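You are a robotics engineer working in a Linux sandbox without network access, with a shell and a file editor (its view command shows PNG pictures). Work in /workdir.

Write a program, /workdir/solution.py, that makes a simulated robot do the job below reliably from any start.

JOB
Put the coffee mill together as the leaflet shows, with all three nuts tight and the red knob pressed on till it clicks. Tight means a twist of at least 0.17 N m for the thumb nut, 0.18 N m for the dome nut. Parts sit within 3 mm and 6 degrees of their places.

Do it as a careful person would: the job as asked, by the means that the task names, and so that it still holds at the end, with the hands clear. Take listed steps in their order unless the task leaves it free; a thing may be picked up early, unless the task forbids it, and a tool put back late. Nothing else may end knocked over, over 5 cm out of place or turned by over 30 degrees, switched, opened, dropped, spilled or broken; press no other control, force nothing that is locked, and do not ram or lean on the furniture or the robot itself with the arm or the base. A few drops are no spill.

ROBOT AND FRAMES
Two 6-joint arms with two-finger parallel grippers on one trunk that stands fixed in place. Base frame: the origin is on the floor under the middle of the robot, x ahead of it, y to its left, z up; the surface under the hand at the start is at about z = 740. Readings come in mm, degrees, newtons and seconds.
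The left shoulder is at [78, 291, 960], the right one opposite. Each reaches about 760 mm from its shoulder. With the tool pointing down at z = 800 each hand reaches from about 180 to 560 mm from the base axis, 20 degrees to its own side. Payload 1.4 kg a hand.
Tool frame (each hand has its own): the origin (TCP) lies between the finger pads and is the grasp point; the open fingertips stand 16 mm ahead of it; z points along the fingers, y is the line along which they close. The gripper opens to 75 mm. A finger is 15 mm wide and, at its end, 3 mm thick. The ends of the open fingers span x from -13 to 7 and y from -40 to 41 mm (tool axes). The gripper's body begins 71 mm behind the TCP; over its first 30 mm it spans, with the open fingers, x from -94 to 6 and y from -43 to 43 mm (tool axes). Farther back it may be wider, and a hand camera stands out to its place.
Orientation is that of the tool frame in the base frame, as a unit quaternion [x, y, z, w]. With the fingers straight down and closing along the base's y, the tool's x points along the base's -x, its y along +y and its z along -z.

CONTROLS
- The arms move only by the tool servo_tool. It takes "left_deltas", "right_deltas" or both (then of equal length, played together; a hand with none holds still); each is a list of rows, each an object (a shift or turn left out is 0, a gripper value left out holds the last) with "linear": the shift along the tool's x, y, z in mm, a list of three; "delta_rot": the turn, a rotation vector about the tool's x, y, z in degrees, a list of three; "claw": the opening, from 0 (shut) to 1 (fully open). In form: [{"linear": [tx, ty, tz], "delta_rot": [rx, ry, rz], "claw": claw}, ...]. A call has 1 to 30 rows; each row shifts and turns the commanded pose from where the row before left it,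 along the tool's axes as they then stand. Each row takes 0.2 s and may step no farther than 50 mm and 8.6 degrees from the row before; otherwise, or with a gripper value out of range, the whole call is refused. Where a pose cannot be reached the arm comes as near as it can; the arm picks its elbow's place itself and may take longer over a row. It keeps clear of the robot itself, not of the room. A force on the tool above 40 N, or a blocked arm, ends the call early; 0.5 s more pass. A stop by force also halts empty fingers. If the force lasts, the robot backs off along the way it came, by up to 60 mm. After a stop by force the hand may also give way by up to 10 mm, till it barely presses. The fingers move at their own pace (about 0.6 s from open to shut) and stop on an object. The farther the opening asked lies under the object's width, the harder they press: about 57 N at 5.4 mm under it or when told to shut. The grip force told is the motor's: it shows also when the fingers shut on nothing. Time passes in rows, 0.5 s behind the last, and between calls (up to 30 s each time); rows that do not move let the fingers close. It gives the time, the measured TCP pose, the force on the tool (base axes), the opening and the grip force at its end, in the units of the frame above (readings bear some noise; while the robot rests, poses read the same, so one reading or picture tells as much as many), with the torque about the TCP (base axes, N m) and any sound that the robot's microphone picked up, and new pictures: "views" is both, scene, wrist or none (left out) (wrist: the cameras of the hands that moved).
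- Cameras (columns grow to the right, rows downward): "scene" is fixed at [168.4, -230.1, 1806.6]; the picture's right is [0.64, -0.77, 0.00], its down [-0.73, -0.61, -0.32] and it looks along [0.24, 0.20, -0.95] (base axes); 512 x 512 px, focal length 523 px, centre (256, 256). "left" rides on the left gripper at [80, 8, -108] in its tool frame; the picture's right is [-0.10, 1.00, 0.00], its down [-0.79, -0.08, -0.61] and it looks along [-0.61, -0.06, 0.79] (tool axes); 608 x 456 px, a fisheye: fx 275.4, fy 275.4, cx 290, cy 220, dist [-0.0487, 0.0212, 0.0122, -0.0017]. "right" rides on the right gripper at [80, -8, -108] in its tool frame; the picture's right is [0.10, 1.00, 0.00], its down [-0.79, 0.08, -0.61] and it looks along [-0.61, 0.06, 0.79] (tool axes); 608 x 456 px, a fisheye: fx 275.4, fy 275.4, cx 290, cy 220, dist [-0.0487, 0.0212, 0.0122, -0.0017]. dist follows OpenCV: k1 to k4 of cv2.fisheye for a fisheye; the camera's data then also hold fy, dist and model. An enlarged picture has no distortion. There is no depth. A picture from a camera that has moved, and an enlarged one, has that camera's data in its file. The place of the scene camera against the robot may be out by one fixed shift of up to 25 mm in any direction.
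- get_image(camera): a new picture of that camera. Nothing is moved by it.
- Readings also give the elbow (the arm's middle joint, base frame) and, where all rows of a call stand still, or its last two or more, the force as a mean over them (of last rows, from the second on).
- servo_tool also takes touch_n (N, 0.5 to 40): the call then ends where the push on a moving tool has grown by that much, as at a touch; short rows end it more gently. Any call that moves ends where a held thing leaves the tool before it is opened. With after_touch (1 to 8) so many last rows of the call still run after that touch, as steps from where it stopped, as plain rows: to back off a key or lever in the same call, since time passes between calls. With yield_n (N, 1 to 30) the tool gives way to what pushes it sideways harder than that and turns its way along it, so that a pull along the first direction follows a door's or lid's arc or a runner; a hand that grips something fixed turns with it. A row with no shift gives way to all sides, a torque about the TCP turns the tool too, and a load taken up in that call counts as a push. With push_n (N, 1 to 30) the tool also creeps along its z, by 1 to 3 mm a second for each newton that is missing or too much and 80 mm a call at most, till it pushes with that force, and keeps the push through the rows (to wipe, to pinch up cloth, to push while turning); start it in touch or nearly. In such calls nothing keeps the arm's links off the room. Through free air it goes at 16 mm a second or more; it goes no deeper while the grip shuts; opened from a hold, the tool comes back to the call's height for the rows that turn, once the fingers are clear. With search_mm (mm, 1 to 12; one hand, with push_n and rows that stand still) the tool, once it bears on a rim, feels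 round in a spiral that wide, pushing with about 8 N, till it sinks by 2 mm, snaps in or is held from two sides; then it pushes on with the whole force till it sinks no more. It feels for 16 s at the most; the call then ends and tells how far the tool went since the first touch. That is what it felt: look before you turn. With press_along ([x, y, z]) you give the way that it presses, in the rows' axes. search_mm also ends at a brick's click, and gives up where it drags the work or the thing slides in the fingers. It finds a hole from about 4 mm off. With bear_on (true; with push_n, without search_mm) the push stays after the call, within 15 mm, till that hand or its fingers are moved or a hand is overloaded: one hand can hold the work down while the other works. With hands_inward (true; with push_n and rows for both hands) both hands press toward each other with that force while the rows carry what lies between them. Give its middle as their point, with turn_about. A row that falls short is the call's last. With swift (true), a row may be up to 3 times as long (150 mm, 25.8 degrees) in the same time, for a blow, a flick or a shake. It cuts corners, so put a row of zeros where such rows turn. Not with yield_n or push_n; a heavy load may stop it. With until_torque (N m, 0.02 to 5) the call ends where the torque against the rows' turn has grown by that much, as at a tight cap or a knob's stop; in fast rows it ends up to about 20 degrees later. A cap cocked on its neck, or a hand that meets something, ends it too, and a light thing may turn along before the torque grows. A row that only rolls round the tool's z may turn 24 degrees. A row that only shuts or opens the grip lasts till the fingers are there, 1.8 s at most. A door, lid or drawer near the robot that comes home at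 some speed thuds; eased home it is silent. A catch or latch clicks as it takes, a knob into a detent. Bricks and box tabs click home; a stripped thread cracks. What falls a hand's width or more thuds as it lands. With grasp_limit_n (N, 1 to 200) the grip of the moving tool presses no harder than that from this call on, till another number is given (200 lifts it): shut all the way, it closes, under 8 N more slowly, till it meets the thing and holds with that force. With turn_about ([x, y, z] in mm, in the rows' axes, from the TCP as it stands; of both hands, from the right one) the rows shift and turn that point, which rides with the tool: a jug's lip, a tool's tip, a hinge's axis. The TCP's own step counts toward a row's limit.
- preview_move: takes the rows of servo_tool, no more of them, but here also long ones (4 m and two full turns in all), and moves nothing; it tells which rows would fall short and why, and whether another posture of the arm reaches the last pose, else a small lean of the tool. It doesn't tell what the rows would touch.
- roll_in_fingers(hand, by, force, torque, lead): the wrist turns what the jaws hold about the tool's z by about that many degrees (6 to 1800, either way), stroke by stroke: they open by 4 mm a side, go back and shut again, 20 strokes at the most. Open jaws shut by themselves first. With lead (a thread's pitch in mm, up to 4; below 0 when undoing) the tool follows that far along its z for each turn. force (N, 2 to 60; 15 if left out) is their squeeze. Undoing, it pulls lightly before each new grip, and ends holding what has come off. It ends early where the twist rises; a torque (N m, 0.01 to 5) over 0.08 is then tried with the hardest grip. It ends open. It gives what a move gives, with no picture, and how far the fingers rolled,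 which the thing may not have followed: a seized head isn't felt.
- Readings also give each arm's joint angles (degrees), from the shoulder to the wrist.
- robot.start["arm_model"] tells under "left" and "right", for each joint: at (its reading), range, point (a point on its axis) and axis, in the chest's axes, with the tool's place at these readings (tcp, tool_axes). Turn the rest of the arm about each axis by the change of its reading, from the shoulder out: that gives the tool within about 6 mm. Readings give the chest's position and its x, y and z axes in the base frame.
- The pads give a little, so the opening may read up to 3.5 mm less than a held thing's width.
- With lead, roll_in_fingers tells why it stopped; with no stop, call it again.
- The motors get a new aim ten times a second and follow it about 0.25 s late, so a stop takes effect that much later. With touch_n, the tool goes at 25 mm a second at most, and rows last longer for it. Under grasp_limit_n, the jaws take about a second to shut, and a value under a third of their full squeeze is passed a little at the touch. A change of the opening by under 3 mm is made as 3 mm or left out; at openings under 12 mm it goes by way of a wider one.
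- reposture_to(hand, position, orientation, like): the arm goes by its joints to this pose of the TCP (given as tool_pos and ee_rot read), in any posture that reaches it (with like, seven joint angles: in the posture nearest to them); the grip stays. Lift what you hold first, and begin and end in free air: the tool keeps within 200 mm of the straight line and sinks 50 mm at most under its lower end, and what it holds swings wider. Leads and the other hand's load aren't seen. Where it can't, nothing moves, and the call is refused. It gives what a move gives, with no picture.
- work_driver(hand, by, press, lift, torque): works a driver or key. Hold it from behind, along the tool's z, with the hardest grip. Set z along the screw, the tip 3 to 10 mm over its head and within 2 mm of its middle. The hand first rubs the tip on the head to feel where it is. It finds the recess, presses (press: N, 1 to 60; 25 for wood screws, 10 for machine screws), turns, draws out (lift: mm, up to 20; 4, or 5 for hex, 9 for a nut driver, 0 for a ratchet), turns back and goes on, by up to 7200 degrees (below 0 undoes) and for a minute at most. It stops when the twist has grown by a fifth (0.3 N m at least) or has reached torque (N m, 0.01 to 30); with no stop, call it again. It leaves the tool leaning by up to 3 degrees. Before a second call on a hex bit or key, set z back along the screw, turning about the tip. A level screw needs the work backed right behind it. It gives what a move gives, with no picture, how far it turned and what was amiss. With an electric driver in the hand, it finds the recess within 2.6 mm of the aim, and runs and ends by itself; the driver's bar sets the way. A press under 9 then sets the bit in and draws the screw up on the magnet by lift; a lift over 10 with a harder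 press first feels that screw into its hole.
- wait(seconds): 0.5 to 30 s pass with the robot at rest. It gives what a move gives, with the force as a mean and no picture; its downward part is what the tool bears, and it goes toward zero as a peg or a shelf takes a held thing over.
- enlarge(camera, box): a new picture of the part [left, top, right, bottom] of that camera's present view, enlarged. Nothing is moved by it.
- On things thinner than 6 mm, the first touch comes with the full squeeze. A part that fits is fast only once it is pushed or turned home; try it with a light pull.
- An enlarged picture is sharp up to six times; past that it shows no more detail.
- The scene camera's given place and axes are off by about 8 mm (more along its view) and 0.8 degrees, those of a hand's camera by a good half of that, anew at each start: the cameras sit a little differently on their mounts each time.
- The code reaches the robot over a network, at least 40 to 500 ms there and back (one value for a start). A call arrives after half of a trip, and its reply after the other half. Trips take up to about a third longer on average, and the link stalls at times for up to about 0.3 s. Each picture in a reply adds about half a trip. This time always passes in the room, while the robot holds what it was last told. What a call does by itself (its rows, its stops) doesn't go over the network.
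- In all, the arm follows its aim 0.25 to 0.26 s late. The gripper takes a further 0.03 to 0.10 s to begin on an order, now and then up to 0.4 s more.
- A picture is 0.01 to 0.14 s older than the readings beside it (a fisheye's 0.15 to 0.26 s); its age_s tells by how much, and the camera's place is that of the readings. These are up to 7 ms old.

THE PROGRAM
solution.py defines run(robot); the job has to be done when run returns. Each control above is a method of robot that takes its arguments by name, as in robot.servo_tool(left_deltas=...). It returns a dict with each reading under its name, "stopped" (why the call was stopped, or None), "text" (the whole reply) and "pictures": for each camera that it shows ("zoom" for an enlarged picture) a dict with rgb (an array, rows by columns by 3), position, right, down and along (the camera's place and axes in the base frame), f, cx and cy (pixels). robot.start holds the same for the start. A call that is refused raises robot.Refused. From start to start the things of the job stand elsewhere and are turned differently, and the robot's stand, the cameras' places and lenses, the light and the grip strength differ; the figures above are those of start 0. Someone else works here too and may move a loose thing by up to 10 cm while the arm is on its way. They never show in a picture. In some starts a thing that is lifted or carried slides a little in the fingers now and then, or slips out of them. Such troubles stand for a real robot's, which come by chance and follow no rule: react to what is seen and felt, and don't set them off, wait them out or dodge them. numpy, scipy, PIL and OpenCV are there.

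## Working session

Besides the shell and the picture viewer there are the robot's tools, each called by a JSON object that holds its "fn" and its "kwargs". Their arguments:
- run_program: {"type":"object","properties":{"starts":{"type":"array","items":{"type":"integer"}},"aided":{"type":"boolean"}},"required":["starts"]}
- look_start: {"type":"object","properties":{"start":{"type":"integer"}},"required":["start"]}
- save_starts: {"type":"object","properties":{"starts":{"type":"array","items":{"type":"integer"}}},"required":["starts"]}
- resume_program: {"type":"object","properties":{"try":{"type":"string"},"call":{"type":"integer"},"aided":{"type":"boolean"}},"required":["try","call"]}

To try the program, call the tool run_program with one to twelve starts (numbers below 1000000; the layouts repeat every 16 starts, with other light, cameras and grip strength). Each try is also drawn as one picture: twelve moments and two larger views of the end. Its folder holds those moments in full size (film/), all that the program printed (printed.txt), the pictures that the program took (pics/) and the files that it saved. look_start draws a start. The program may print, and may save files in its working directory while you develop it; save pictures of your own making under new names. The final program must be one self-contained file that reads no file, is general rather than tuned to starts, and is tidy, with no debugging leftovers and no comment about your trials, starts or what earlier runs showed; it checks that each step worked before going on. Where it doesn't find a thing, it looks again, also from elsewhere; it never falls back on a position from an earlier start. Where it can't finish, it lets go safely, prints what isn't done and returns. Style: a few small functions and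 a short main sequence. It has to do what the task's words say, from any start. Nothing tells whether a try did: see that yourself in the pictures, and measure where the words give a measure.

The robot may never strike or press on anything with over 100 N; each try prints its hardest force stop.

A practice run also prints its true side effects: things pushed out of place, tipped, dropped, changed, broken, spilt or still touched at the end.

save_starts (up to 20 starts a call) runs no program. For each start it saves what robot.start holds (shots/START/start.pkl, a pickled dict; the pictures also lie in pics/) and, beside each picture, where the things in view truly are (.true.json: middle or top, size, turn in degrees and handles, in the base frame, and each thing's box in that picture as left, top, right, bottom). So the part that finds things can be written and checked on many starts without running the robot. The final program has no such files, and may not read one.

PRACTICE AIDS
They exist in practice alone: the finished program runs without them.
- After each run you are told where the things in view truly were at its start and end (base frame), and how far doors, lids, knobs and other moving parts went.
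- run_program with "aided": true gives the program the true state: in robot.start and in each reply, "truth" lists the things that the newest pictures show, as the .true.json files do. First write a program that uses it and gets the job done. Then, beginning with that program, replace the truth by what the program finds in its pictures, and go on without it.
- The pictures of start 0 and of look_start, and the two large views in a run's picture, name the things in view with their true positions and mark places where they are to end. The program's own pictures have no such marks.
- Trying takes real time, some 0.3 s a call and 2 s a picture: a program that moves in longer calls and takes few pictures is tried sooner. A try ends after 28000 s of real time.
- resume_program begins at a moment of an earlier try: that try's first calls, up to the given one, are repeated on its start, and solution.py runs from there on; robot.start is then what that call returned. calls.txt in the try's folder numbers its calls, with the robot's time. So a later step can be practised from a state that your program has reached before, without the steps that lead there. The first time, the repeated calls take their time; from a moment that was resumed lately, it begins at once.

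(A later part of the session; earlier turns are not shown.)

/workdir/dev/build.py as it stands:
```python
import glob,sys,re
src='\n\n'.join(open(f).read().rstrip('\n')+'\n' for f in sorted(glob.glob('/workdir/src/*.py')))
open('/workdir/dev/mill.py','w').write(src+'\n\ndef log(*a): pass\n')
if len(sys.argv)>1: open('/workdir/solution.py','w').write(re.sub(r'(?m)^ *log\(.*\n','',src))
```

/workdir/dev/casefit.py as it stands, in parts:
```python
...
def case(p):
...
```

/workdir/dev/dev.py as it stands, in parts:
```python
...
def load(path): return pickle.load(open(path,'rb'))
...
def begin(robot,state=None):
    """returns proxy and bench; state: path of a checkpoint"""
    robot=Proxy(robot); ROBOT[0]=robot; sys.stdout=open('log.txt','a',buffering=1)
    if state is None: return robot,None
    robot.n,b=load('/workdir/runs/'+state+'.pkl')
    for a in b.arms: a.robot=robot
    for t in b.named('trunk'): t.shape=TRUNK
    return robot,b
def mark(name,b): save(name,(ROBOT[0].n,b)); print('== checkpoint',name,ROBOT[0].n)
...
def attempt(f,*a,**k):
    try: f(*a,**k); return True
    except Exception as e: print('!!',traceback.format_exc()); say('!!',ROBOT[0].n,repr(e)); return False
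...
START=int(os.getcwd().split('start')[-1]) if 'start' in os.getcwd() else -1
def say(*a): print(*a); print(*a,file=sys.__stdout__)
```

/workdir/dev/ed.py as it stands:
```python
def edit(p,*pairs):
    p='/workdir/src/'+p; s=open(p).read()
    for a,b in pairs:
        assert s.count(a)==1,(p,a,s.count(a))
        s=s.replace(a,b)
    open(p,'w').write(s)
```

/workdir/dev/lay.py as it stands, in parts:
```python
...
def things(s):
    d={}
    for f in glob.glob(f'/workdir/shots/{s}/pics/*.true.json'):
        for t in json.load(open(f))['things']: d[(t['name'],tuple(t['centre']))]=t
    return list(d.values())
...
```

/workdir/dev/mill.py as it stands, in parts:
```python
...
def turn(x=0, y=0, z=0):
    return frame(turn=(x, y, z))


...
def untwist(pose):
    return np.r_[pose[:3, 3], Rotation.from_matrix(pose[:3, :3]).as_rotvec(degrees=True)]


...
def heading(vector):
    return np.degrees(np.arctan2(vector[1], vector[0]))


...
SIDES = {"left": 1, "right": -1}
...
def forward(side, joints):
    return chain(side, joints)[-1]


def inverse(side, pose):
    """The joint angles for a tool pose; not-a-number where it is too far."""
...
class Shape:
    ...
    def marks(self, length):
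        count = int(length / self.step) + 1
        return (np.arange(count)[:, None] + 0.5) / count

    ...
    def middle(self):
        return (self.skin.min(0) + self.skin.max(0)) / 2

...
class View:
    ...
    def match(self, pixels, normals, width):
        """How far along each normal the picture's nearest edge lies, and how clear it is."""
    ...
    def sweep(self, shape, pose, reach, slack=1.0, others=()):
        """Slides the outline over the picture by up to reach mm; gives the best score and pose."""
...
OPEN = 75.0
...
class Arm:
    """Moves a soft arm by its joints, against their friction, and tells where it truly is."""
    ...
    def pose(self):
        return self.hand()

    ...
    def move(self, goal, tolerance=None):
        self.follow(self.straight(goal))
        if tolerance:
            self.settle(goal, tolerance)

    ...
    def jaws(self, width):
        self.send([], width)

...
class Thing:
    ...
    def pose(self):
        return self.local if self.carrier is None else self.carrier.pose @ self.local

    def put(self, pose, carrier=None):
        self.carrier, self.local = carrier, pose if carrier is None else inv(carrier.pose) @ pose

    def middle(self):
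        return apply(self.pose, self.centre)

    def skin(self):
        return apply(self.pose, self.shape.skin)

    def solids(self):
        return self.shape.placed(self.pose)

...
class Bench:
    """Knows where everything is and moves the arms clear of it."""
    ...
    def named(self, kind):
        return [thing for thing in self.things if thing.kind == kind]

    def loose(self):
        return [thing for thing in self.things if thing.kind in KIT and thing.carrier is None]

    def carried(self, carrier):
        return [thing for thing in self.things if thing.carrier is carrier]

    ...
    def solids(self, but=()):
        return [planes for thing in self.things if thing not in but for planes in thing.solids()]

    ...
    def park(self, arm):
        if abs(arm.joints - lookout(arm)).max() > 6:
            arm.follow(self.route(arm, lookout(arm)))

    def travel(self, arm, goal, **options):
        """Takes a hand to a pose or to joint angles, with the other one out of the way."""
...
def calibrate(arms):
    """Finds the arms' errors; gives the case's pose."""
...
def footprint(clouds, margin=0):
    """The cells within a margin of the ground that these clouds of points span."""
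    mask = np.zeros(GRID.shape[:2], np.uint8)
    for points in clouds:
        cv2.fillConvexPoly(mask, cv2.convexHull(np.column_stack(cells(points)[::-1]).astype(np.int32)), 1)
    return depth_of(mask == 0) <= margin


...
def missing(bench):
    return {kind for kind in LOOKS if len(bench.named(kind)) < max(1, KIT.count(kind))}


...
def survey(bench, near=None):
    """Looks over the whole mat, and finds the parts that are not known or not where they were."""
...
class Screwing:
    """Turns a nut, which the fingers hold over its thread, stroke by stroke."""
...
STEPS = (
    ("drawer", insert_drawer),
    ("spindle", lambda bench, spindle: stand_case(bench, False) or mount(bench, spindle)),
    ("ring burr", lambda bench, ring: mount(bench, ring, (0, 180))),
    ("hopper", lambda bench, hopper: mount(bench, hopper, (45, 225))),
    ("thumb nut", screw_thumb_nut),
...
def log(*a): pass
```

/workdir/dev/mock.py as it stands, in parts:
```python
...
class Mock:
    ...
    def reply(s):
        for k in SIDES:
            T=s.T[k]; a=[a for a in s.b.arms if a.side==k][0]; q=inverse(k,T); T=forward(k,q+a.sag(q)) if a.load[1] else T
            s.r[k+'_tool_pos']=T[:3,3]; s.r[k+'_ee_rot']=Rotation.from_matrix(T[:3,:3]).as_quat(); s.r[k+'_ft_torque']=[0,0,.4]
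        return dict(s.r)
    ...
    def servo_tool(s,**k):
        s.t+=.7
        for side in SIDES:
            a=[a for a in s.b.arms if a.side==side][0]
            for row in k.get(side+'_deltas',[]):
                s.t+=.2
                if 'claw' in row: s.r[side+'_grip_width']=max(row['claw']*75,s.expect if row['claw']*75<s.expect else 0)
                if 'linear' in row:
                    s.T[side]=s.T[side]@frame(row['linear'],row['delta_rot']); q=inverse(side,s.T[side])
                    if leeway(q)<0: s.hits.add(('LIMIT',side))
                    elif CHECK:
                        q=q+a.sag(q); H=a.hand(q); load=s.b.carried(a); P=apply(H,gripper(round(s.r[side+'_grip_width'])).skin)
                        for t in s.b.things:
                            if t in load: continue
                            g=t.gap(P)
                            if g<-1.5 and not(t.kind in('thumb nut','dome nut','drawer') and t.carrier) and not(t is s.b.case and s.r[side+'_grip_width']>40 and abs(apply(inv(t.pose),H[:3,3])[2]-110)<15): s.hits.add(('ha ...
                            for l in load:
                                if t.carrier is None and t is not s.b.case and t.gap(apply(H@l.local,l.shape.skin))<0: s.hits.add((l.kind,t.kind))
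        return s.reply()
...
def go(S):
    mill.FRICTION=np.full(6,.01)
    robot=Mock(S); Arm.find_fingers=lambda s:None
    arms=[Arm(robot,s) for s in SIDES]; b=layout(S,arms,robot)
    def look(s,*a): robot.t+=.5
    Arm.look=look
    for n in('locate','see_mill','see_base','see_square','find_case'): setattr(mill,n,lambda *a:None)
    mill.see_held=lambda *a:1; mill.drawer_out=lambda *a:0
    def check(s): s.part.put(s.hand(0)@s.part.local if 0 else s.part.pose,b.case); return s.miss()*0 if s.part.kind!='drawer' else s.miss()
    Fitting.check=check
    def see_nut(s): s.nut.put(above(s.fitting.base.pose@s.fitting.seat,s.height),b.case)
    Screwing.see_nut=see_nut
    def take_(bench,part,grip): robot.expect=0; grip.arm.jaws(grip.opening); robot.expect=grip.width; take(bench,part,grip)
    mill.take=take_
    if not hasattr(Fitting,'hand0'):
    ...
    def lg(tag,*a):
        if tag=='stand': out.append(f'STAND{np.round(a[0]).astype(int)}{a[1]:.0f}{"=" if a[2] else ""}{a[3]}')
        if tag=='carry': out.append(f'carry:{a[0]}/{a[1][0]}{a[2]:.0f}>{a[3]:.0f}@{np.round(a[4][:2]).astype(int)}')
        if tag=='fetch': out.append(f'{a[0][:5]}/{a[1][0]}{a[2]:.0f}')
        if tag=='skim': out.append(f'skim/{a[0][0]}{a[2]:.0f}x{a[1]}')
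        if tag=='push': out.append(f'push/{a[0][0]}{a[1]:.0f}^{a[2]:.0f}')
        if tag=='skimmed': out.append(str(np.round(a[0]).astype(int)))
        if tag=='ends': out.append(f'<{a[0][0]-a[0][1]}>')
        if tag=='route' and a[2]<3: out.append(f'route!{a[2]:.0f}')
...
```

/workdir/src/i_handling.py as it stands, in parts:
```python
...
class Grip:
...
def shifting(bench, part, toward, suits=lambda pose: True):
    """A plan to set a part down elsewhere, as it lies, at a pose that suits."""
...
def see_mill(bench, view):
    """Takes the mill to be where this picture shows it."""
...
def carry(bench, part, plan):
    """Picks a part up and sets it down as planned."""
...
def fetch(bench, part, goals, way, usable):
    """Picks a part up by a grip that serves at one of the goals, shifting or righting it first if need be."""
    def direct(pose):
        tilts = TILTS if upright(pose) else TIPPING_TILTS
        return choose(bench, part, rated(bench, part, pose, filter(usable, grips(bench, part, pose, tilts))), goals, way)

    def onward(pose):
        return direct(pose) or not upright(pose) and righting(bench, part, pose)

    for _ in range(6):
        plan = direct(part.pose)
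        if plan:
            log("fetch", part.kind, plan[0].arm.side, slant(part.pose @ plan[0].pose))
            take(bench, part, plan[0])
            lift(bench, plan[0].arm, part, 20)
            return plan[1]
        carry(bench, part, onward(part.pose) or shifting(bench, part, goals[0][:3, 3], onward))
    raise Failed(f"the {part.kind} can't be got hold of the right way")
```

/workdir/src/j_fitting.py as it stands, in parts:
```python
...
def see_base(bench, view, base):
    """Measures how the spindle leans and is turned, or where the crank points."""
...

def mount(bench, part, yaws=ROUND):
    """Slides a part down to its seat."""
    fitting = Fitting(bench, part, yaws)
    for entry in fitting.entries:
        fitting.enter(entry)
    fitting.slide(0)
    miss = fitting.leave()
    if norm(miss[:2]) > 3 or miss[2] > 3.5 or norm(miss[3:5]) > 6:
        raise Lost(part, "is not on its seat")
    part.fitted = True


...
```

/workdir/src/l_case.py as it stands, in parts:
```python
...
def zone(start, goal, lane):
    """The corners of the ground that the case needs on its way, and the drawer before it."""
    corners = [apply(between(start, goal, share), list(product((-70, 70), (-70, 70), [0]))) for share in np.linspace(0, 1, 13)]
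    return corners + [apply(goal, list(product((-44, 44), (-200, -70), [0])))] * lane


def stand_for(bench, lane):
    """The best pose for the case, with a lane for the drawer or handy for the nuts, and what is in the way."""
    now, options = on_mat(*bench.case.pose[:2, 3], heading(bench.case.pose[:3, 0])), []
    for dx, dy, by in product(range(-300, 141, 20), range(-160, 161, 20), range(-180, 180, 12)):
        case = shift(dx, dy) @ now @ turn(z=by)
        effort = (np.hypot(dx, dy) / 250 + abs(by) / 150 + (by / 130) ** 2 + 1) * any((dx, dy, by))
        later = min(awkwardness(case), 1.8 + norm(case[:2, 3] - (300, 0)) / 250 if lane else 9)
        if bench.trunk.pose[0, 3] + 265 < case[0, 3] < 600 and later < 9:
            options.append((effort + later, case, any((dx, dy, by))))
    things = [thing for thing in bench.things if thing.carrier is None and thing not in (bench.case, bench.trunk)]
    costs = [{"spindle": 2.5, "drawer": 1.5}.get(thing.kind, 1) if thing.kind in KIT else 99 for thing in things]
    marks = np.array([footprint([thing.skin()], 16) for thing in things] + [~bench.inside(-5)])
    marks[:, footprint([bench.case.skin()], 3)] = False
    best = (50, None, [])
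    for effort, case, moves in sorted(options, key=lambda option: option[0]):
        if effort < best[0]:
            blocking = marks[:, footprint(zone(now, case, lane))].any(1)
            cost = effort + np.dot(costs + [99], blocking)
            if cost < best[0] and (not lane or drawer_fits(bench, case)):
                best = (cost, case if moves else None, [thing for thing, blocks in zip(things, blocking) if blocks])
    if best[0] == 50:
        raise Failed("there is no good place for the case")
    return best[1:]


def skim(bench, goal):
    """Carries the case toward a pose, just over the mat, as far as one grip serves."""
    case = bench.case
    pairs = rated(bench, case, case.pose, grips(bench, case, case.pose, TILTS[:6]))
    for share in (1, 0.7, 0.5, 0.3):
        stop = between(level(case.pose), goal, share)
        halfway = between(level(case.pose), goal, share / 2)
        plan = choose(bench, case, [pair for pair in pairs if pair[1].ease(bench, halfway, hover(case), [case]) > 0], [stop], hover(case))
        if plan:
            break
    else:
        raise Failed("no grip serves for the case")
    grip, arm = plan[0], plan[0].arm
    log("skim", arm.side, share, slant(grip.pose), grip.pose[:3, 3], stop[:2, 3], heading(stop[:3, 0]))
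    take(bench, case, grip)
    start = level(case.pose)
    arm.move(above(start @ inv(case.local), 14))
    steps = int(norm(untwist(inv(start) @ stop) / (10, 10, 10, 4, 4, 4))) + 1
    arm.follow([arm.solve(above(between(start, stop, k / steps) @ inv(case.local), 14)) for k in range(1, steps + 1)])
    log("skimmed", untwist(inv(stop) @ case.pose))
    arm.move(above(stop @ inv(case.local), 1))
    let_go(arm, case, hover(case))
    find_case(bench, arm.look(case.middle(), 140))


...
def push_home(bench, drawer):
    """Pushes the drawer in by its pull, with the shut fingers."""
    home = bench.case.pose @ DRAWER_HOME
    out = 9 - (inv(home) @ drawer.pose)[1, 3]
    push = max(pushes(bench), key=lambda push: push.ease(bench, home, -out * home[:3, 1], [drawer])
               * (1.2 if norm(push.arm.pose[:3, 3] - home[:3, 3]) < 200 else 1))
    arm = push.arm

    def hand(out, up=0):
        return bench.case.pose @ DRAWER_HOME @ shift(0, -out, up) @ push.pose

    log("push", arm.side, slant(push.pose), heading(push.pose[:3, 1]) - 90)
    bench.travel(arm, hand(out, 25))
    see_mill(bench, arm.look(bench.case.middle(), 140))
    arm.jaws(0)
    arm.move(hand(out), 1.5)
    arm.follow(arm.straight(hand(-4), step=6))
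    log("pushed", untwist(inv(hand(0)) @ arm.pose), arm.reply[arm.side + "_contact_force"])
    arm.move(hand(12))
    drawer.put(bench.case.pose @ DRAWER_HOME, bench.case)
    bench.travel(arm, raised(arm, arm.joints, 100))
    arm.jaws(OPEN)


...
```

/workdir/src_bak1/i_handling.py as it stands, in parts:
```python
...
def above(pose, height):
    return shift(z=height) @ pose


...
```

```bash
cd /workdir/dev; python - <<'E'
from ed import edit
edit('l_case.py',('''    bench.travel(arm, hand(out, 25))
    see_mill(bench, arm.look(bench.case.middle(), 140))
    arm.jaws(0)
''','''    arm.jaws(0)
    bench.travel(arm, hand(out, 25))
    see_mill(bench, arm.look(bench.case.middle(), 140))
'''),
('''    marks[:, footprint([bench.case.skin()], 3)] = False
''','''    marks[:, footprint([bench.case.skin()], 3)] = False
    lane_marks = marks & np.array([thing.kind != "drawer" for thing in things] + [True])[:, None, None]
'''),
('''            blocking = marks[:, footprint(zone(now, case, lane))].any(1)
''','''            blocking = marks[:, footprint(zone(now, case, False))].any(1) | lane_marks[:, footprint(zone(case, case, lane))].any(1)
'''),
('''    log("skimmed", untwist(inv(stop) @ case.pose))
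    arm.move(above(stop @ inv(case.local), 1))
''','''    log("skimmed", untwist(inv(stop) @ case.pose))
    arm.move(above(stop @ inv(case.local), 1))
    log("lowered", untwist(inv(stop) @ case.pose))
'''),
('''    steps = int(norm''','''    log("lifted", untwist(inv(start) @ case.pose))
    steps = int(norm'''))
edit('i_handling.py',('''        carry(bench, part, onward(part.pose) or shifting(bench, part, goals[0][:3, 3], onward))''',
'''        toward = goals[0][:3, 3]
        carry(bench, part, onward(part.pose) or shifting(bench, part, toward, onward) or shifting(bench, part, toward))'''))
edit('j_fitting.py',('''def mount(bench''','''def see_crank(bench, view):
    """Finds where the crank points."""
    crank = bench.named("crank")[0]
    others = bench.solids([crank])
    crank.put(max((crank.pose @ turn(z=yaw) for yaw in np.arange(0, 360, 1.5)),
                  key=lambda pose: view.sweep(crank.shape, pose, 0, 1.5, others)[0]), bench.case)
    see_base(bench, view, crank)
    return heading(crank.local[:3, 0])


def mount(bench'''))
s=open('mock.py').read()
s=s.replace("q=inverse(k,T); T=forward(k,q+a.sag(q)) if a.load[1] else T","q=inverse(k,T); T=forward(k,q+a.sag(q+a.sag(q+a.sag(q)))) if a.load[1] else T").replace("q=q+a.sag(q); H","q=q+a.sag(q+a.sag(q+a.sag(q))); H").replace("'see_square',","'see_square','see_crank',")
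s=s.replace("        if tag=='skimmed': out.append(str(np.round(a[0]).astype(int)))\n","")
open('mock.py','w').write(s)
E
(python mock.py 'range(0,16,2)' c > /tmp/m0.txt 2>&1 & python mock.py 'range(1,16,2)' c > /tmp/m1.txt 2>&1; wait); cat /tmp/m0.txt /tmp/m1.txt | sed 's/ route![012] / /g;s/ route![012] / /g;s/ route![012] / /g'
```

```text
0 STAND[481  15]-86=['crank', 'thumb nut'] carry:crank/l0>0@[ 326 -125] carry:thumb nut/l0>0@[370 287] drawe/l0 push/l5^0 STAND[301 -25]-74[] skim/l8x1 spind/r16 ring /l24 hoppe/l16 thumb/r0 <105> carry:thumb nut/l0>0@[260 118] thumb/r0 <85> bush/r0 lid/l8 colla/r0 crank/r8 dome /r0 <215> carry:knob/r0>0@[ 413 -146] carry:knob/r42>36@[ 412 -152] knob/r16 | sim 803 cpu 78
2 STAND[454  24]-83=['crank'] carry:crank/r0>0@[ 298 -180] drawe/l0 push/l5^0 STAND[294  44]-95[] skim/l8x1 spind/l0 ring /l16 hoppe/l8 thumb/l0 <110> thumb/r0 <110> bush/l0 lid/l0 colla/r8 crank/r0 carry:dome nut/l8>8@[313 190] dome /l0 <235> carry:knob/r0>0@[ 317 -129] carry:knob/r24>54@[ 318 -130] knob/l16 | sim 755 cpu 76
4 STAND[281 -23]-169[] skim/r0x1 drawe/r0 route!-7 push/r4^-90 STAND[282 -23]-169=[] spind/r0 ring /l16 hoppe/l16 carry:thumb nut/r0>0@[ 297 -170] thumb/l0 <115> no thumb nut bush/r0 lid/l8 colla/r0 crank/r0 dome /r0 <230> carry:knob/r40>40@[416  86] carry:knob/l42>36@[405 100] knob/l16 | sim 662 cpu 44
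6 STAND[330  90]-152[] skim/l0x1 drawe/l8 push/l5^-180 STAND[331  90]-152=[] spind/r8 ring /l24 hoppe/l8 carry:thumb nut/r0>0@[365 -60] thumb/l0 <115> thumb/l0 <70> bush/l0 lid/l0 colla/r16 crank/l0 carry:dome nut/r0>0@[375 -55] dome /l0 <230> carry:knob/r24>54@[ 430 -195] knob/r16 | sim 729 cpu 60
8 STAND[270 -67]170['thumb nut'] carry:thumb nut/r0>0@[ 325 -245] skim/r0x1 drawe/l0 push/l5^-180 STAND[271 -68]170=[] spind/r0 ring /l24 hoppe/l16 carry:thumb nut/r0>0@[260  82] thumb/l0 <100> thumb/r0 <110> bush/r0 lid/l16 colla/r48 crank/r0 dome /r0 <235> carry:knob/r24>54@[ 320 -228] knob/r16 | sim 724 cpu 56
10 STAND[444  62]-122[] skim/l16x1 drawe/l8 push/l5^-180 STAND[383 162]-146['hopper'] carry:hopper/l0>0@[462 298] skim/l0x1 spind/l0 ring /l32 hoppe/l8 carry:thumb nut/r0>0@[257  47] thumb/l0 <110> thumb/l0 <80> bush/l8 lid/l0 colla/l0 crank/l0 carry:dome nut/r16>16@[257  47] dome /l0 <235> carry:knob/r0>0@[329 -64] carry:knob/l42>36@[295 -65] knob/l16 | sim 819 cpu 75
12 STAND[294  36]89['ring burr'] carry:ring burr/r0>0@[ 312 -205] skim/r8x1 drawe/l8 route!-6 push/l5^-180 STAND[294  35]89=[] spind/r0 ring /r16 hoppe/l8 carry:thumb nut/r0>0@[ 342 -115] thumb/l0 <110> thumb/r0 <105> bush/r8 lid/l32 colla/r8 crank/r0 dome /l0 <235> carry:knob/r42>36@[ 458 -262] knob/r8 | sim 768 cpu 68
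14 STAND[295 -30]173[] skim/l0x1 drawe/l0 push/l5^-180 STAND[296 -28]173=[] spind/r0 ring /l16 hoppe/l16 carry:thumb nut/r0>0@[ 302 -180] thumb/l0 <95> thumb/r0 <110> bush/l8 lid/l16 colla/r0 !!no grip serves for the crank['mount_crank', 'mount', '__init__', 'fetch', 'carry'] | sim 507 cpu 52
1 STAND[319  75]-21[] skim/l0x1 drawe/l0 push/l4^-90 STAND[319  75]-21=[] spind/l16 ring /l16 hoppe/l8 thumb/l0 <110> carry:thumb nut/r0>0@[258 -60] thumb/l0 <75> bush/r16 lid/l0 colla/r16 crank/r16 dome /l0 <230> carry:knob/r24>54@[ 445 -195] knob/r16 | sim 735 cpu 58
3 STAND[ 389 -130]-134['dome nut'] carry:dome nut/l0>0@[290 150] skim/r0x1 drawe/l0 push/l5^0 STAND[ 390 -130]-134=[] spind/r0 ring /r24 hoppe/r24 thumb/r0 <65> thumb/r0 <120> bush/r0 lid/l32 colla/r0 crank/r0 dome /r0 <205> carry:knob/r24>54@[ 445 -285] knob/r16 | sim 719 cpu 66
5 STAND[ 369 -107]-114['ring burr'] carry:ring burr/l0>0@[342 145] skim/r0x1 carry:drawer/r0>0@[283  83] drawe/l24 push/l17^0 STAND[ 370 -108]-114=[] spind/r0 ring /r16 hoppe/r16 thumb/r0 <80> thumb/r0 <105> bush/r0 lid/l24 colla/r8 crank/r0 dome /r0 <220> carry:knob/r24>54@[ 385 -395] knob/r8 | sim 733 cpu 68
7 STAND[302  36]-155[] skim/l0x1 !!no grip serves for the drawer['insert_drawer', '__init__', 'fetch', 'carry'] | sim 34 cpu 8
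9 STAND[469   9]-80['collar'] carry:collar/r16>16@[ 428 -175] skim/l8x1 drawe/l0 push/l5^0 STAND[289  30]-92['spindle'] carry:spindle/l0>0@[338 178] skim/l8x1 spind/l0 ring /l24 hoppe/l8 carry:thumb nut/r16>16@[337 175] thumb/l0 <110> thumb/r0 <105> bush/r8 lid/l24 colla/r8 crank/l0 carry:dome nut/r32>32@[303 177] dome /l0 <235> carry:knob/l0>0@[286 185] carry:knob/l24>54@[302 180] knob/l8 | sim 888 cpu 96
11 STAND[272   5]70['thumb nut'] carry:thumb nut/r16>16@[ 395 -263] skim/r0x1 carry:drawer/l0>0@[229 223] drawe/l8 route!-6 push/l11^-90 STAND[273   5]70=[] spind/l8 ring /l16 hoppe/l16 carry:thumb nut/r0>0@[395 -92] thumb/l0 <115> thumb/r0 <115> bush/r0 lid/l0 colla/l0 crank/r0 carry:dome nut/l8>8@[327 142] dome /l0 <205> carry:knob/r8>8@[413 -81] carry:knob/l24>54@[400 -90] knob/r8 | sim 831 cpu 83
13 STAND[399 161]31[] skim/l0x1 drawe/l8 route!-6 push/l11^-90 STAND[399 160]31=[] spind/l24 ring /l24 hoppe/l16 thumb/l0 <105> carry:thumb nut/l24>24@[357 310] thumb/l0 <85> bush/l16 lid/l0 colla/l40 crank/l0 dome /l0 <235> carry:knob/r42>36@[ 432 -155] carry:knob/r0>0@[325   5] knob/l16 | sim 695 cpu 68
15 STAND[513 -11]-119[] skim/r24x1 drawe/l0 push/l5^0 STAND[372 127]-143[] skim/r24x1 spind/r24 ring /l24 hoppe/l8 carry:thumb nut/r0>0@[ 307 -108] thumb/l0 <115> thumb/l0 <70> bush/r32 lid/l24 colla/r48 crank/r24 dome /l0 <230> carry:knob/r24>54@[338 -65] knob/l16 | sim 727 cpu 59
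```

```bash
cd /workdir/dev; cat > /workdir/solution.py <<'E'
import sys; sys.path.insert(0,'/workdir/dev')
from dev import *
_see=Screwing.see_nut
def see_nut(s):
    _see(s)
    if s.nut.kind=='dome nut': log('crank yaw',see_crank(s.bench,s.arm.look(s.nut.middle(),130)))
Screwing.see_nut=see_nut
def go(robot):
    arms=[Arm(robot,s) for s in SIDES]
    b=Bench(arms,calibrate(arms)); survey(b); mark('survey',b)
    say('missing',missing(b))
    for k,(kind,step) in enumerate(STEPS):
        if START in(6,11,1) and kind in('drawer','thumb nut'): continue
        for again in range(2):
            part=min((p for p in b.loose() if p.kind==kind),key=lambda p:p.pose[0,3])
            try: step(b,part); break
            except Lost as e:
                if again or any(b.carried(a) for a in arms) or e.part.carrier or e.part is b.case: raise
                print('!!',e); e.part.carrier is None and b.things.remove(e.part); [a.jaws(OPEN) for a in arms]; survey(b,e.part.middle())
            except Failed as e:
                if kind!='dome nut': raise
                print('!!',traceback.format_exc())
                for a in arms:
                    a.jaws(45); [t.put(t.pose,b.case) for t in b.carried(a)]; b.park(a)
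                break
        mark(f'{k}',b); print('clock',arms[0].reply.get('clock'),arms[1].reply.get('clock'))
    for a in arms: b.park(a)
def run(robot):
    robot,b=begin(robot)
    attempt(go,robot)
E
python build.py
```

```text
(no output)
```

{"fn": "run_program", "kwargs": {"starts": [1,2,5,6,8,11,13]}}

```text
start 1: the program ran to its end; ended at 918 s after 392 calls; force stops 0; side effects: none; picture: runs/030_start1/film.png
truly, at the start (base frame, mm): mill case middle [319.0, 115.0, 796.0], turned -81.0 degrees; grounds drawer middle [330.0, 313.0, 763.0], turned -96.0 degrees; burr spindle middle [548.0, 118.0, 797.0], turned 72.0 degrees; ring burr middle [544.0, 227.0, 751.0], turned -1.0 degrees; copper hopper middle [464.0, 206.0, 763.0], turned -92.0 degrees; bearing bush middle [454.0, -114.0, 754.0], turned 99.0 degrees; hopper lid middle [583.0, 348.0, 747.0], turned -89.0 degrees; notched collar middle [546.0, -205.0, 744.0], turned 73.0 degrees; mill crank middle [320.0, -211.0, 753.0], turned -143.0 degrees; thumb nut middle [476.0, 11.0, 747.0], turned -40.0 degrees; thumb nut middle [397.0, -158.0, 747.0], turned -83.0 degrees; dome nut middle [357.0, -80.0, 749.0], turned -8.0 degrees; crank knob middle [484.0, -215.0, 753.0], turned 119.0 degrees; spindle rest middle [535.0, -78.0, 750.0], turned 90.0 degrees; dark bar middle [302.0, 535.0, 748.0], turned -90.0 degrees; dark bar middle [252.0, 535.0, 748.0], turned -90.0 degrees
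truly, at the end (base frame, mm): mill case middle [295.0, 62.0, 796.0], turned -82.0 degrees; grounds drawer middle [330.0, 313.0, 763.0], turned -96.0 degrees; ring burr middle [295.0, 62.0, 841.0], turned 98.0 degrees; copper hopper middle [295.0, 62.0, 863.0], turned 143.0 degrees; hopper lid middle [295.0, 61.0, 893.0], turned -123.0 degrees; notched collar middle [294.0, 61.0, 905.0], turned 126.0 degrees; mill crank middle [262.0, 34.0, 921.0], turned -140.0 degrees; thumb nut middle [476.0, 11.0, 747.0], turned -40.0 degrees; thumb nut middle [397.0, -158.0, 747.0], turned -83.0 degrees; dome nut middle [357.0, -80.0, 749.0], turned -8.0 degrees; crank knob middle [484.0, -215.0, 753.0], turned 119.0 degrees; spindle rest middle [535.0, -78.0, 750.0], turned 90.0 degrees; dark bar middle [302.0, 535.0, 748.0], turned -90.0 degrees; dark bar middle [252.0, 535.0, 748.0], turned -90.0 degrees; coffee mill leaflet middle [697.0, 72.0, 873.0], turned -90.0 degrees; linen tray middle [485.0, 530.0, 763.0], turned -90.0 degrees
missing set()
!! 392 Lost('the dome nut is not where it was')

start 2: the program ran to its end; ended at 327 s after 111 calls; force stops 0; side effects: none; picture: runs/030_start2/film.png
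truly, at the start (base frame, mm): mill case middle [454.0, 24.0, 796.0], turned -83.0 degrees; grounds drawer middle [259.0, 181.0, 763.0], turned -85.0 degrees; burr spindle middle [220.0, -63.0, 797.0], turned -16.0 degrees; ring burr middle [489.0, 172.0, 751.0], turned 156.0 degrees; copper hopper middle [398.0, 248.0, 763.0], turned -92.0 degrees; bearing bush middle [269.0, -99.0, 754.0], turned -97.0 degrees; hopper lid middle [488.0, 255.0, 747.0], turned -88.0 degrees; notched collar middle [279.0, -246.0, 744.0], turned -56.0 degrees; mill crank middle [319.0, -8.0, 753.0], turned 81.0 degrees; thumb nut middle [381.0, -122.0, 747.0], turned 22.0 degrees; thumb nut middle [342.0, -221.0, 747.0], turned -153.0 degrees; dome nut middle [229.0, -168.0, 749.0], turned 111.0 degrees; crank knob middle [522.0, -268.0, 753.0], turned 50.0 degrees; spindle rest middle [485.0, -128.0, 750.0], turned 90.0 degrees; coffee mill leaflet middle [651.0, 76.0, 873.0], turned -91.0 degrees; dark bar middle [252.0, 485.0, 748.0], turned -90.0 degrees
truly, at the end (base frame, mm): mill case middle [454.0, 24.0, 796.0], turned -83.0 degrees; grounds drawer middle [259.0, 181.0, 763.0], turned -85.0 degrees; burr spindle middle [220.0, -63.0, 797.0], turned -16.0 degrees; ring burr middle [489.0, 172.0, 751.0], turned 156.0 degrees; copper hopper middle [398.0, 248.0, 763.0], turned -92.0 degrees; bearing bush middle [269.0, -99.0, 754.0], turned -97.0 degrees; hopper lid middle [488.0, 255.0, 747.0], turned -88.0 degrees; notched collar middle [279.0, -246.0, 744.0], turned -56.0 degrees; mill crank middle [315.0, -146.0, 753.0], turned 61.0 degrees; thumb nut middle [381.0, -122.0, 747.0], turned 22.0 degrees; thumb nut middle [342.0, -221.0, 747.0], turned -153.0 degrees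; dome nut middle [229.0, -168.0, 749.0], turned 111.0 degrees; crank knob middle [522.0, -268.0, 753.0], turned 50.0 degrees; dark bar middle [202.0, 485.0, 748.0], turned -90.0 degrees; dark bar middle [252.0, 485.0, 748.0], turned -90.0 degrees; linen tray middle [435.0, 480.0, 763.0], turned -90.0 degrees
truly, parts that move: blue mailer right inner wall turns from 90 (shut) to 0 (open) degrees: -0 at the start, -0 to -0 on the way, -0 at the end
missing set()
!! 111 Failed('the left arm was held up: out of reach')

start 5: the program ran to its end; ended at 1018 s after 478 calls; force stops 0; side effects: mill nut0 is still touched; picture: runs/030_start5/film.png
truly, at the start (base frame, mm): mill case middle [449.0, -107.0, 796.0], turned -90.0 degrees; grounds drawer middle [274.0, 49.0, 763.0], turned 96.0 degrees; burr spindle middle [221.0, -324.0, 797.0], turned 163.0 degrees; ring burr middle [315.0, -61.0, 751.0], turned 21.0 degrees; copper hopper middle [412.0, 80.0, 763.0], turned -90.0 degrees; bearing bush middle [504.0, -388.0, 754.0], turned -1.0 degrees; hopper lid middle [504.0, 137.0, 747.0], turned -100.0 degrees; notched collar middle [217.0, -142.0, 744.0], turned -129.0 degrees; mill crank middle [314.0, -249.0, 753.0], turned 165.0 degrees; thumb nut middle [462.0, -355.0, 747.0], turned 67.0 degrees; thumb nut middle [308.0, -316.0, 747.0], turned 89.0 degrees; dome nut middle [408.0, -330.0, 749.0], turned 4.0 degrees; crank knob middle [400.0, -412.0, 753.0], turned 31.0 degrees; spindle rest middle [485.0, -278.0, 750.0], turned 90.0 degrees; coffee mill leaflet middle [647.0, -128.0, 873.0], turned -90.0 degrees; dark bar middle [252.0, 335.0, 748.0], turned -90.0 degrees
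truly, at the end (base frame, mm): mill case middle [355.0, -147.0, 796.0], turned -130.0 degrees; grounds drawer middle [338.0, -131.0, 775.0], turned -130.0 degrees; burr spindle middle [355.0, -147.0, 875.0], turned 141.0 degrees; ring burr middle [355.0, -147.0, 841.0], turned -129.0 degrees; copper hopper middle [354.0, -147.0, 863.0], turned -85.0 degrees; bearing bush middle [504.0, -388.0, 754.0], turned -1.0 degrees; hopper lid middle [504.0, 137.0, 747.0], turned -100.0 degrees; notched collar middle [217.0, -142.0, 744.0], turned -129.0 degrees; mill crank middle [314.0, -249.0, 753.0], turned 164.0 degrees; thumb nut middle [346.0, -74.0, 868.0], turned 118.0 degrees; thumb nut middle [362.0, -214.0, 850.0], turned -50.0 degrees; crank knob middle [400.0, -412.0, 753.0], turned 31.0 degrees; spindle rest middle [485.0, -278.0, 750.0], turned 90.0 degrees; dark bar middle [252.0, 335.0, 748.0], turned -90.0 degrees; coffee mill leaflet middle [647.0, -128.0, 873.0], turned -90.0 degrees; dark bar middle [202.0, 335.0, 748.0], turned -90.0 degrees
truly, parts that move: blue mailer right inner wall turns from 90 (shut) to 0 (open) degrees: -0 at the start, -0 to -0 on the way, -0 at the end; blue mailer right wall top turns from 90 (shut) to 0 (open) degrees: -0 at the start, -0 to -0 on the way, -0 at the end
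missing set()
!! 478 Lost('the case is not where it was')

start 6: the program ran to its end; ended at 883 s after 387 calls; force stops 0; side effects: none; picture: runs/030_start6/film.png
truly, at the start (base frame, mm): mill case middle [330.0, 90.0, 796.0], turned -104.0 degrees; grounds drawer middle [328.0, 274.0, 763.0], turned -69.0 degrees; burr spindle middle [503.0, -231.0, 797.0], turned 32.0 degrees; ring burr middle [408.0, -60.0, 751.0], turned -93.0 degrees; copper hopper middle [472.0, 231.0, 763.0], turned -85.0 degrees; bearing bush middle [558.0, 168.0, 754.0], turned 85.0 degrees; hopper lid middle [504.0, 74.0, 747.0], turned 141.0 degrees; notched collar middle [471.0, -142.0, 744.0], turned 8.0 degrees; mill crank middle [284.0, -114.0, 753.0], turned -110.0 degrees; thumb nut middle [398.0, -168.0, 747.0], turned 122.0 degrees; thumb nut middle [467.0, -46.0, 747.0], turned 175.0 degrees; dome nut middle [531.0, -172.0, 749.0], turned 138.0 degrees; crank knob middle [426.0, -238.0, 753.0], turned -101.0 degrees; spindle rest middle [535.0, -78.0, 750.0], turned 90.0 degrees
truly, at the end (base frame, mm): mill case middle [285.0, 36.0, 796.0], turned -103.0 degrees; grounds drawer middle [328.0, 274.0, 763.0], turned -69.0 degrees; burr spindle middle [285.0, 36.0, 875.0], turned 7.0 degrees; ring burr middle [285.0, 36.0, 841.0], turned -103.0 degrees; copper hopper middle [284.0, 36.0, 863.0], turned 122.0 degrees; bearing bush middle [285.0, 36.0, 887.0], turned -45.0 degrees; hopper lid middle [284.0, 36.0, 893.0], turned -4.0 degrees; notched collar middle [285.0, 36.0, 905.0], turned -63.0 degrees; mill crank middle [326.0, 41.0, 927.0], turned 7.0 degrees; thumb nut middle [398.0, -168.0, 747.0], turned 122.0 degrees; thumb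 nut middle [467.0, -46.0, 747.0], turned 175.0 degrees; dome nut middle [531.0, -172.0, 749.0], turned 138.0 degrees; crank knob middle [426.0, -238.0, 753.0], turned -101.0 degrees; spindle rest middle [535.0, -78.0, 750.0], turned 90.0 degrees; coffee mill leaflet middle [697.0, 72.0, 873.0], turned -90.0 degrees
missing set()
!! 387 Lost('the crank is not on its seat')

start 8: the program ran to its end; ended at 428 s after 199 calls; force stops 0; side effects: none; picture: runs/030_start8/film.png
truly, at the start (base frame, mm): mill case middle [410.0, -67.0, 796.0], turned -178.0 degrees; grounds drawer middle [270.0, 101.0, 763.0], turned 170.0 degrees; burr spindle middle [502.0, -331.0, 797.0], turned -7.0 degrees; ring burr middle [487.0, 92.0, 751.0], turned -74.0 degrees; copper hopper middle [408.0, 123.0, 763.0], turned -89.0 degrees; bearing bush middle [357.0, -183.0, 754.0], turned 55.0 degrees; hopper lid middle [576.0, 189.0, 747.0], turned 10.0 degrees; notched collar middle [623.0, -340.0, 744.0], turned -58.0 degrees; mill crank middle [257.0, -294.0, 753.0], turned -78.0 degrees; thumb nut middle [375.0, -328.0, 747.0], turned -21.0 degrees; thumb nut middle [273.0, -33.0, 747.0], turned 17.0 degrees; dome nut middle [318.0, -332.0, 749.0], turned 69.0 degrees; crank knob middle [263.0, -195.0, 753.0], turned -69.0 degrees; dark bar middle [252.0, 385.0, 748.0], turned -90.0 degrees; dark bar middle [202.0, 385.0, 748.0], turned -90.0 degrees; spindle rest middle [485.0, -228.0, 750.0], turned 90.0 degrees
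truly, at the end (base frame, mm): mill case middle [268.0, -70.0, 796.0], turned 169.0 degrees; grounds drawer middle [272.0, -46.0, 775.0], turned 170.0 degrees; burr spindle middle [502.0, -331.0, 797.0], turned -7.0 degrees; ring burr middle [487.0, 92.0, 751.0], turned -74.0 degrees; copper hopper middle [408.0, 123.0, 763.0], turned -89.0 degrees; bearing bush middle [357.0, -183.0, 754.0], turned 55.0 degrees; hopper lid middle [576.0, 189.0, 747.0], turned 10.0 degrees; notched collar middle [623.0, -340.0, 744.0], turned -58.0 degrees; mill crank middle [257.0, -294.0, 753.0], turned -78.0 degrees; thumb nut middle [375.0, -328.0, 747.0], turned -21.0 degrees; thumb nut middle [332.0, -248.0, 747.0], turned -41.0 degrees; dome nut middle [318.0, -332.0, 749.0], turned 69.0 degrees; crank knob middle [263.0, -195.0, 753.0], turned -69.0 degrees; spindle rest middle [485.0, -228.0, 750.0], turned 90.0 degrees; coffee mill leaflet middle [647.0, -78.0, 873.0], turned -90.0 degrees; dark bar middle [252.0, 385.0, 748.0], turned -90.0 degrees
missing set()
!! 199 Failed('the drawer does not go home')

start 11: the program ran to its end; ended at 858 s after 432 calls; force stops 0; side effects: none; picture: runs/030_start11/film.png
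truly, at the start (base frame, mm): mill case middle [312.0, -55.0, 796.0], turned -2.0 degrees; grounds drawer middle [219.0, 157.0, 763.0], turned -90.0 degrees; burr spindle middle [457.0, 22.0, 797.0], turned 16.0 degrees; ring burr middle [453.0, 130.0, 751.0], turned -56.0 degrees; copper hopper middle [370.0, 146.0, 763.0], turned -86.0 degrees; bearing bush middle [463.0, -240.0, 754.0], turned 31.0 degrees; hopper lid middle [473.0, 220.0, 747.0], turned -90.0 degrees; notched collar middle [273.0, -181.0, 744.0], turned -144.0 degrees; mill crank middle [262.0, -266.0, 753.0], turned 174.0 degrees; thumb nut middle [505.0, -295.0, 747.0], turned -136.0 degrees; thumb nut middle [464.0, -59.0, 747.0], turned 148.0 degrees; dome nut middle [186.0, -145.0, 749.0], turned 91.0 degrees; crank knob middle [326.0, -176.0, 753.0], turned 90.0 degrees; spindle rest middle [435.0, -178.0, 750.0], turned 90.0 degrees; coffee mill leaflet middle [602.0, -51.0, 873.0], turned -90.0 degrees
truly, at the end (base frame, mm): mill case middle [291.0, -39.0, 796.0], turned 10.0 degrees; grounds drawer middle [219.0, 157.0, 763.0], turned -90.0 degrees; burr spindle middle [292.0, -39.0, 875.0], turned -63.0 degrees; ring burr middle [292.0, -39.0, 841.0], turned 9.0 degrees; copper hopper middle [292.0, -38.0, 863.0], turned -125.0 degrees; bearing bush middle [292.0, -38.0, 887.0], turned 14.0 degrees; hopper lid middle [293.0, -38.0, 893.0], turned -148.0 degrees; notched collar middle [291.0, -38.0, 905.0], turned -21.0 degrees; mill crank middle [199.0, 38.0, 753.0], turned -147.0 degrees; thumb nut middle [505.0, -295.0, 747.0], turned -136.0 degrees; thumb nut middle [464.0, -59.0, 747.0], turned 148.0 degrees; dome nut middle [186.0, -145.0, 749.0], turned 91.0 degrees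; crank knob middle [200.0, -99.0, 753.0], turned -45.0 degrees; dark bar middle [202.0, 435.0, 748.0], turned -90.0 degrees; linen tray middle [385.0, 430.0, 763.0], turned -90.0 degrees; spindle rest middle [435.0, -178.0, 750.0], turned 90.0 degrees
missing set()

start 13: the program ran to its end; ended at 548 s after 256 calls; force stops 0; side effects: mill drawer is still touched; picture: runs/030_start13/film.png
truly, at the start (base frame, mm): mill case middle [459.0, 81.0, 796.0], turned -5.0 degrees; grounds drawer middle [330.0, 326.0, 763.0], turned -86.0 degrees; burr spindle middle [298.0, -210.0, 797.0], turned 109.0 degrees; ring burr middle [512.0, 231.0, 751.0], turned 135.0 degrees; copper hopper middle [502.0, 321.0, 763.0], turned 174.0 degrees; bearing bush middle [451.0, -92.0, 754.0], turned 68.0 degrees; hopper lid middle [289.0, 104.0, 747.0], turned 76.0 degrees; notched collar middle [460.0, -207.0, 744.0], turned -128.0 degrees; mill crank middle [284.0, -62.0, 753.0], turned -86.0 degrees; thumb nut middle [340.0, 26.0, 747.0], turned 9.0 degrees; thumb nut middle [370.0, -160.0, 747.0], turned -26.0 degrees; dome nut middle [393.0, -35.0, 749.0], turned -113.0 degrees; crank knob middle [427.0, -151.0, 753.0], turned -165.0 degrees; seal stand middle [379.0, -710.0, 749.0], turned 90.0 degrees; spindle rest middle [535.0, -78.0, 750.0], turned 90.0 degrees; scrap tray middle [519.0, -670.0, 753.0], turned -90.0 degrees
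truly, at the end (base frame, mm): mill case middle [368.0, 165.0, 796.0], turned 42.0 degrees; grounds drawer middle [454.0, 62.0, 770.0], turned 42.0 degrees; burr spindle middle [298.0, -210.0, 797.0], turned 109.0 degrees; ring burr middle [512.0, 231.0, 751.0], turned 135.0 degrees; copper hopper middle [502.0, 321.0, 763.0], turned 174.0 degrees; bearing bush middle [451.0, -92.0, 754.0], turned 68.0 degrees; hopper lid middle [267.0, 54.0, 747.0], turned -46.0 degrees; notched collar middle [460.0, -207.0, 744.0], turned -128.0 degrees; mill crank middle [284.0, -62.0, 753.0], turned -86.0 degrees; thumb nut middle [340.0, 26.0, 747.0], turned 9.0 degrees; thumb nut middle [370.0, -160.0, 747.0], turned -26.0 degrees; dome nut middle [393.0, -35.0, 749.0], turned -113.0 degrees; crank knob middle [427.0, -151.0, 753.0], turned -165.0 degrees; spindle rest middle [535.0, -78.0, 750.0], turned 90.0 degrees; coffee mill leaflet middle [695.0, 39.0, 873.0], turned -90.0 degrees; seal stand middle [379.0, -710.0, 749.0], turned 90.0 degrees
missing set()
!! 256 Failed('the drawer does not go in')
```

```bash
cd /workdir/runs; cat > ../dev/l.sh <<'E'
#!/bin/bash
# l.sh RUN from to: compact log
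awk -v a=$2 -v b=$3 '{ if (match($0,/^\[[0-9]+\]/)) n=substr($0,2,RLENGTH-2)+0; if (n>=a && n<=b) print }' /workdir/runs/$1/log.txt | grep -v -E "route|^  File|^    |Traceback|^$" | sed -E 's/\[ +/[/g; s/ +/ /g; s/ \]/]/g; s/\. / /g; s/\.\]/]/g; s/found //; s/moved /d/' | cut -c1-${W:-150}
E
chmod +x ../dev/l.sh; ../dev/l.sh 030_start8 100 200; echo; ../dev/l.sh 030_start13 140 260 | grep -v -E "refit mill|refit drawer" | head -60
```

```text
[102] shut thumb nut 23.3 [0.37 0.3 0.99 -0.07 -0.09 -0.1]
[104] refit thumb nut #20 0.83 d[-0.2 -0.1 0.4 -0.6 -0 0] at [266.7 -30.1 760.3] lean 0.8
[106] refit thumb nut #21 0.80 d[0.1 0.1 -0.1 0.1 -0.2 -0] at [322.9 -244.6 762.7] lean 0.4
[113] locate thumb nut #22 0.80 d[-2.1 -0.3 0.7 -0 -0 -0] at [323.6 -243.1 740.7] lean 0.0
[113] skim right 1 0.0 [-0 44.3 108] [263.39 -63.43] 169.13
[116] refit mill #23 0.89 d[0.3 -0.7 0.4 0 -0.2 0.2] at [402.9 -62.7 740.4] lean 0.2
[120] refit mill #24 0.89 d[0.4 -0.5 0.4 0.1 -0 0] at [402.5 -62.3 740.9] lean 0.3
[124] shut case 47.3 [1.99 0.53 -1.18 -0.79 -0.03 -0.39]
[125] lifted [-3.71 -1.84 8 -0.2 0.41 0.01]
[126] skimmed [-4.59 -1.11 12.37 -0.61 0.63 -0.1]
[127] lowered [-1.05 -1.78 6.86 -0.75 0.11 0]
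[131] case case #25 0.87 d[3.3 3.5 -7.6 0.9 0 -0.9] at [260.8 -65.5 739.2] lean 0.2
[131] fetch drawer left 0.0
[135] locate drawer #26 0.95 d[3.7 -0.3 1.1 -0.3 -0.1 0.4] at [269.6 143.6 740.8] lean 0.2
[139] locate drawer #27 0.93 d[0.2 -0.1 0.4 0 -0 0.1] at [269.4 143.7 741.2] lean 0.3
[141] shut drawer 7.5 [-0.37 0.68 0.76 0.22 -0.03 -0.3]
[143] refit drawer #28 0.94 d[-0.3 -0.4 -0 0 -0 0.6] at [270.9 143 760.7] lean 0.3
[145] refit mill #29 0.92 d[2.1 0.9 1.7 0 -0.1 0] at [258.4 -65.9 740.9] lean 0.2
[145] refit drawer #30 0.95 d[-0 -0.1 -0 -0.1 -0.1 0] at [297.8 113 752.9] lean 0.1
[145] miss [-2.21 -1.05 121.14 -0.09 0.03 0.06]
[152] refit mill #31 0.91 d[0.4 0.6 0.5 0.1 0.1 -0.1] at [258 -66.5 741.4] lean 0.4
[152] refit drawer #32 0.94 d[-0.1 0 -0.1 -0.1 -0 0.1] at [292.9 101 754.1] lean 0.4
[152] miss [-0.08 -0.09 109.02 -0.45 0.25 -0.29]
[156] refit mill #33 0.92 d[-0.2 -0.3 -0.2 -0.1 -0.1 -0] at [258.1 -66.1 741.2] lean 0.2
[156] refit drawer #34 0.95 d[-0 -0 0 -0.1 0 0] at [292.6 100.5 754.7] lean 0.2
[156] miss [0.28 0.24 108.06 -0.27 0.22 -0.17]
[157] lower 89.6 [0.38 1.65 91.04 -0.2 -0.03 -0.27]
[158] refit mill #35 0.90 d[-0.3 -0.8 -0.2 -0.1 -0.1 0] at [258.5 -65.3 741] lean 0.1
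[158] refit drawer #36 0.93 d[-0 -0 -0.1 -0.1 0 0.1] at [289 83.9 756.1] lean 0.3
[158] miss [0.51 1.53 90.21 -0.2 -0.01 -0.34]
[159] lower 76.21 [0.11 1.09 78.66 -0.02 -0.01 -0.39]
[160] lower 64.66 [-1.13 1.6 66.21 -0.03 -0.12 -0.07]
[161] lower 52.21 [1.12 2.13 55.36 -0.19 0.11 0.1]
[162] lower 44 [-0.71 1.68 45.94 -0.12 -0 -0.04]
[163] refit mill #37 0.90 d[-0.5 0.2 0.5 0.1 -0.1 -0.1] at [258.9 -65.5 741.5] lean 0.2
[163] refit drawer #38 0.90 d[-0 0 0.1 -0.2 -0.1 0.1] at [281.2 40.4 756.6] lean 0.2
[163] miss [-0.11 1.54 46.17 -0.37 0.18 -0.06]
[167] refit mill #39 0.86 d[0.6 -0.1 -0.3 -0.1 -0.1 -0] at [258.3 -65.3 741.3] lean 0.2
[167] mounted drawer #40 0.38 d[0.9 46.2 -1.4 0.6 -0.4 -1.4] at [271.1 -4.9 754.4] lean 0.6 [-0.17 0.24 -0.54 0.22 -0.38 -1.17]
[167] push left 5.0 -180.0
[170] refit mill #41 0.89 d[-1.1 0 -0.4 -0.1 0.2 0.1] at [259.5 -65.5 740.9] lean 0.0
[173] pushed [0.48 -3.53 -1.4 0.19 -0.12 0.03] [-0.7, 1.3, -0.2]
[178] refit mill #42 0.87 d[-0.5 -0.3 0.1 0.1 -0.3 0.2] at [259.8 -65.3 741] lean 0.3
[178] drawer drawer #43 0.62 d[-0.5 -50.6 -0.1 1.3 -0 0.4] at [282.5 44.4 751.8] lean 1.4 [-0.19 -50.04 -1.01 1.29 -0.02 0.38]
[178] push left 5.0 -180.0
[181] refit mill #44 0.95 d[1.9 1.5 -0.1 -0 0.3 -0.3] at [257.9 -66.4 740.9] lean 0.1
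[184] pushed [1.87 29.8 -6.03 -8.09 0.22 0.18] [0.5, 7.3, 3.1]
[189] refit mill #45 0.87 d[-1.8 -0.9 0.1 0 -0.2 0.4] at [259.5 -65.9 741.1] lean 0.2
[189] drawer drawer #46 0.88 d[0.5 -32.5 -0.1 0.2 -0.1 1.4] at [276.8 27.1 752.7] lean 0.4 [1.56 -32.46 -0.18 0.15 -0.11 1.45]
[189] push left 5.0 -180.0
[192] refit mill #47 0.92 d[1.2 0.5 -0 0 0.2 -0.2] at [258.5 -66.2 741] lean 0.1
[194] pushed [-1.79 -1.02 -1.08 -0.85 -0.27 0.03] [0.5, -0.4, 1.2]
[199] refit mill #48 0.87 d[-1.1 -0.7 -0 0.1 -0.2 0.2] at [259.5 -65.8 741] lean 0.3
[199] drawer drawer #49 0.73 d[0.6 -1.3 0.2 -1.1 0.2 0.6] at [271.2 -3.1 753.7] lean 0.9 [0.95 -1.7 0.93 -1.09 0.18 0.56]
mill.Failed: the drawer does not go home
!! 199 Failed('the drawer does not go home')

[146] locate drawer #27 0.93 d[-0.6 0.8 0.2 0.2 0.1 0.1] at [311.1 323 739] lean 0.3
[149] shut drawer 7.4 [0.21 0.33 -0.07 -0.24 -0.26 0.03]
[154] miss [9.15 -2.35 115.48 0.34 -0.62 1.86]
[167] miss [0.44 -1.52 113.62 -0.15 -0.21 0.76]
[177] miss [0.53 -0.64 113.56 -0.53 -0.09 0.74]
[186] miss [0.49 0.09 113.63 -0.63 -0.02 0.74]
[187] lower 89.6 [0.55 4.83 112.24 -4.38 -0.51 0.91]
[188] lower 89.6 [0.55 5.41 112.51 -4.35 -0.5 0.87]
[189] lower 89.6 [0.56 5.45 112.47 -4.34 -0.5 0.87]
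[190] lower 89.6 [0.5 5.06 112.51 -4.37 -0.51 0.82]
[200] miss [-0.05 -0.41 113.52 -0.87 -0.28 0.48]
[209] miss [0.24 -0.26 113.64 -1.05 -0.11 0.47]
[218] miss [0.09 0.15 113.64 -1.12 -0.25 0.78]
[219] lower 89.6 [0.1 4.31 112.71 -4.37 -0.69 1.05]
[220] lower 89.6 [-0.02 4.16 112.78 -4.39 -0.69 0.96]
[221] lower 89.6 [-0.04 3.01 113.15 -4.57 -0.67 0.96]
[222] lower 89.6 [-0.3 3.53 112.9 -4.47 -0.71 0.66]
[232] miss [1.37 1.37 113.61 -1.38 -0.03 0.63]
[242] miss [0.85 1.27 113.65 -1.54 -0.12 0.66]
[252] miss [0.74 1.05 113.56 -1.48 -0.17 1.4]
[253] lower 89.6 [-0.33 4.97 112.52 -4.57 -0.56 0.75]
[254] lower 89.6 [-0.3 5.85 111.98 -4.49 -0.56 0.75]
[255] lower 89.6 [-0.17 6.35 112.07 -4.48 -0.56 0.71]
[256] lower 89.6 [-0.11 6.36 112.62 -4.54 -0.56 0.71]
mill.Failed: the drawer does not go in
!! 256 Failed('the drawer does not go in')
```

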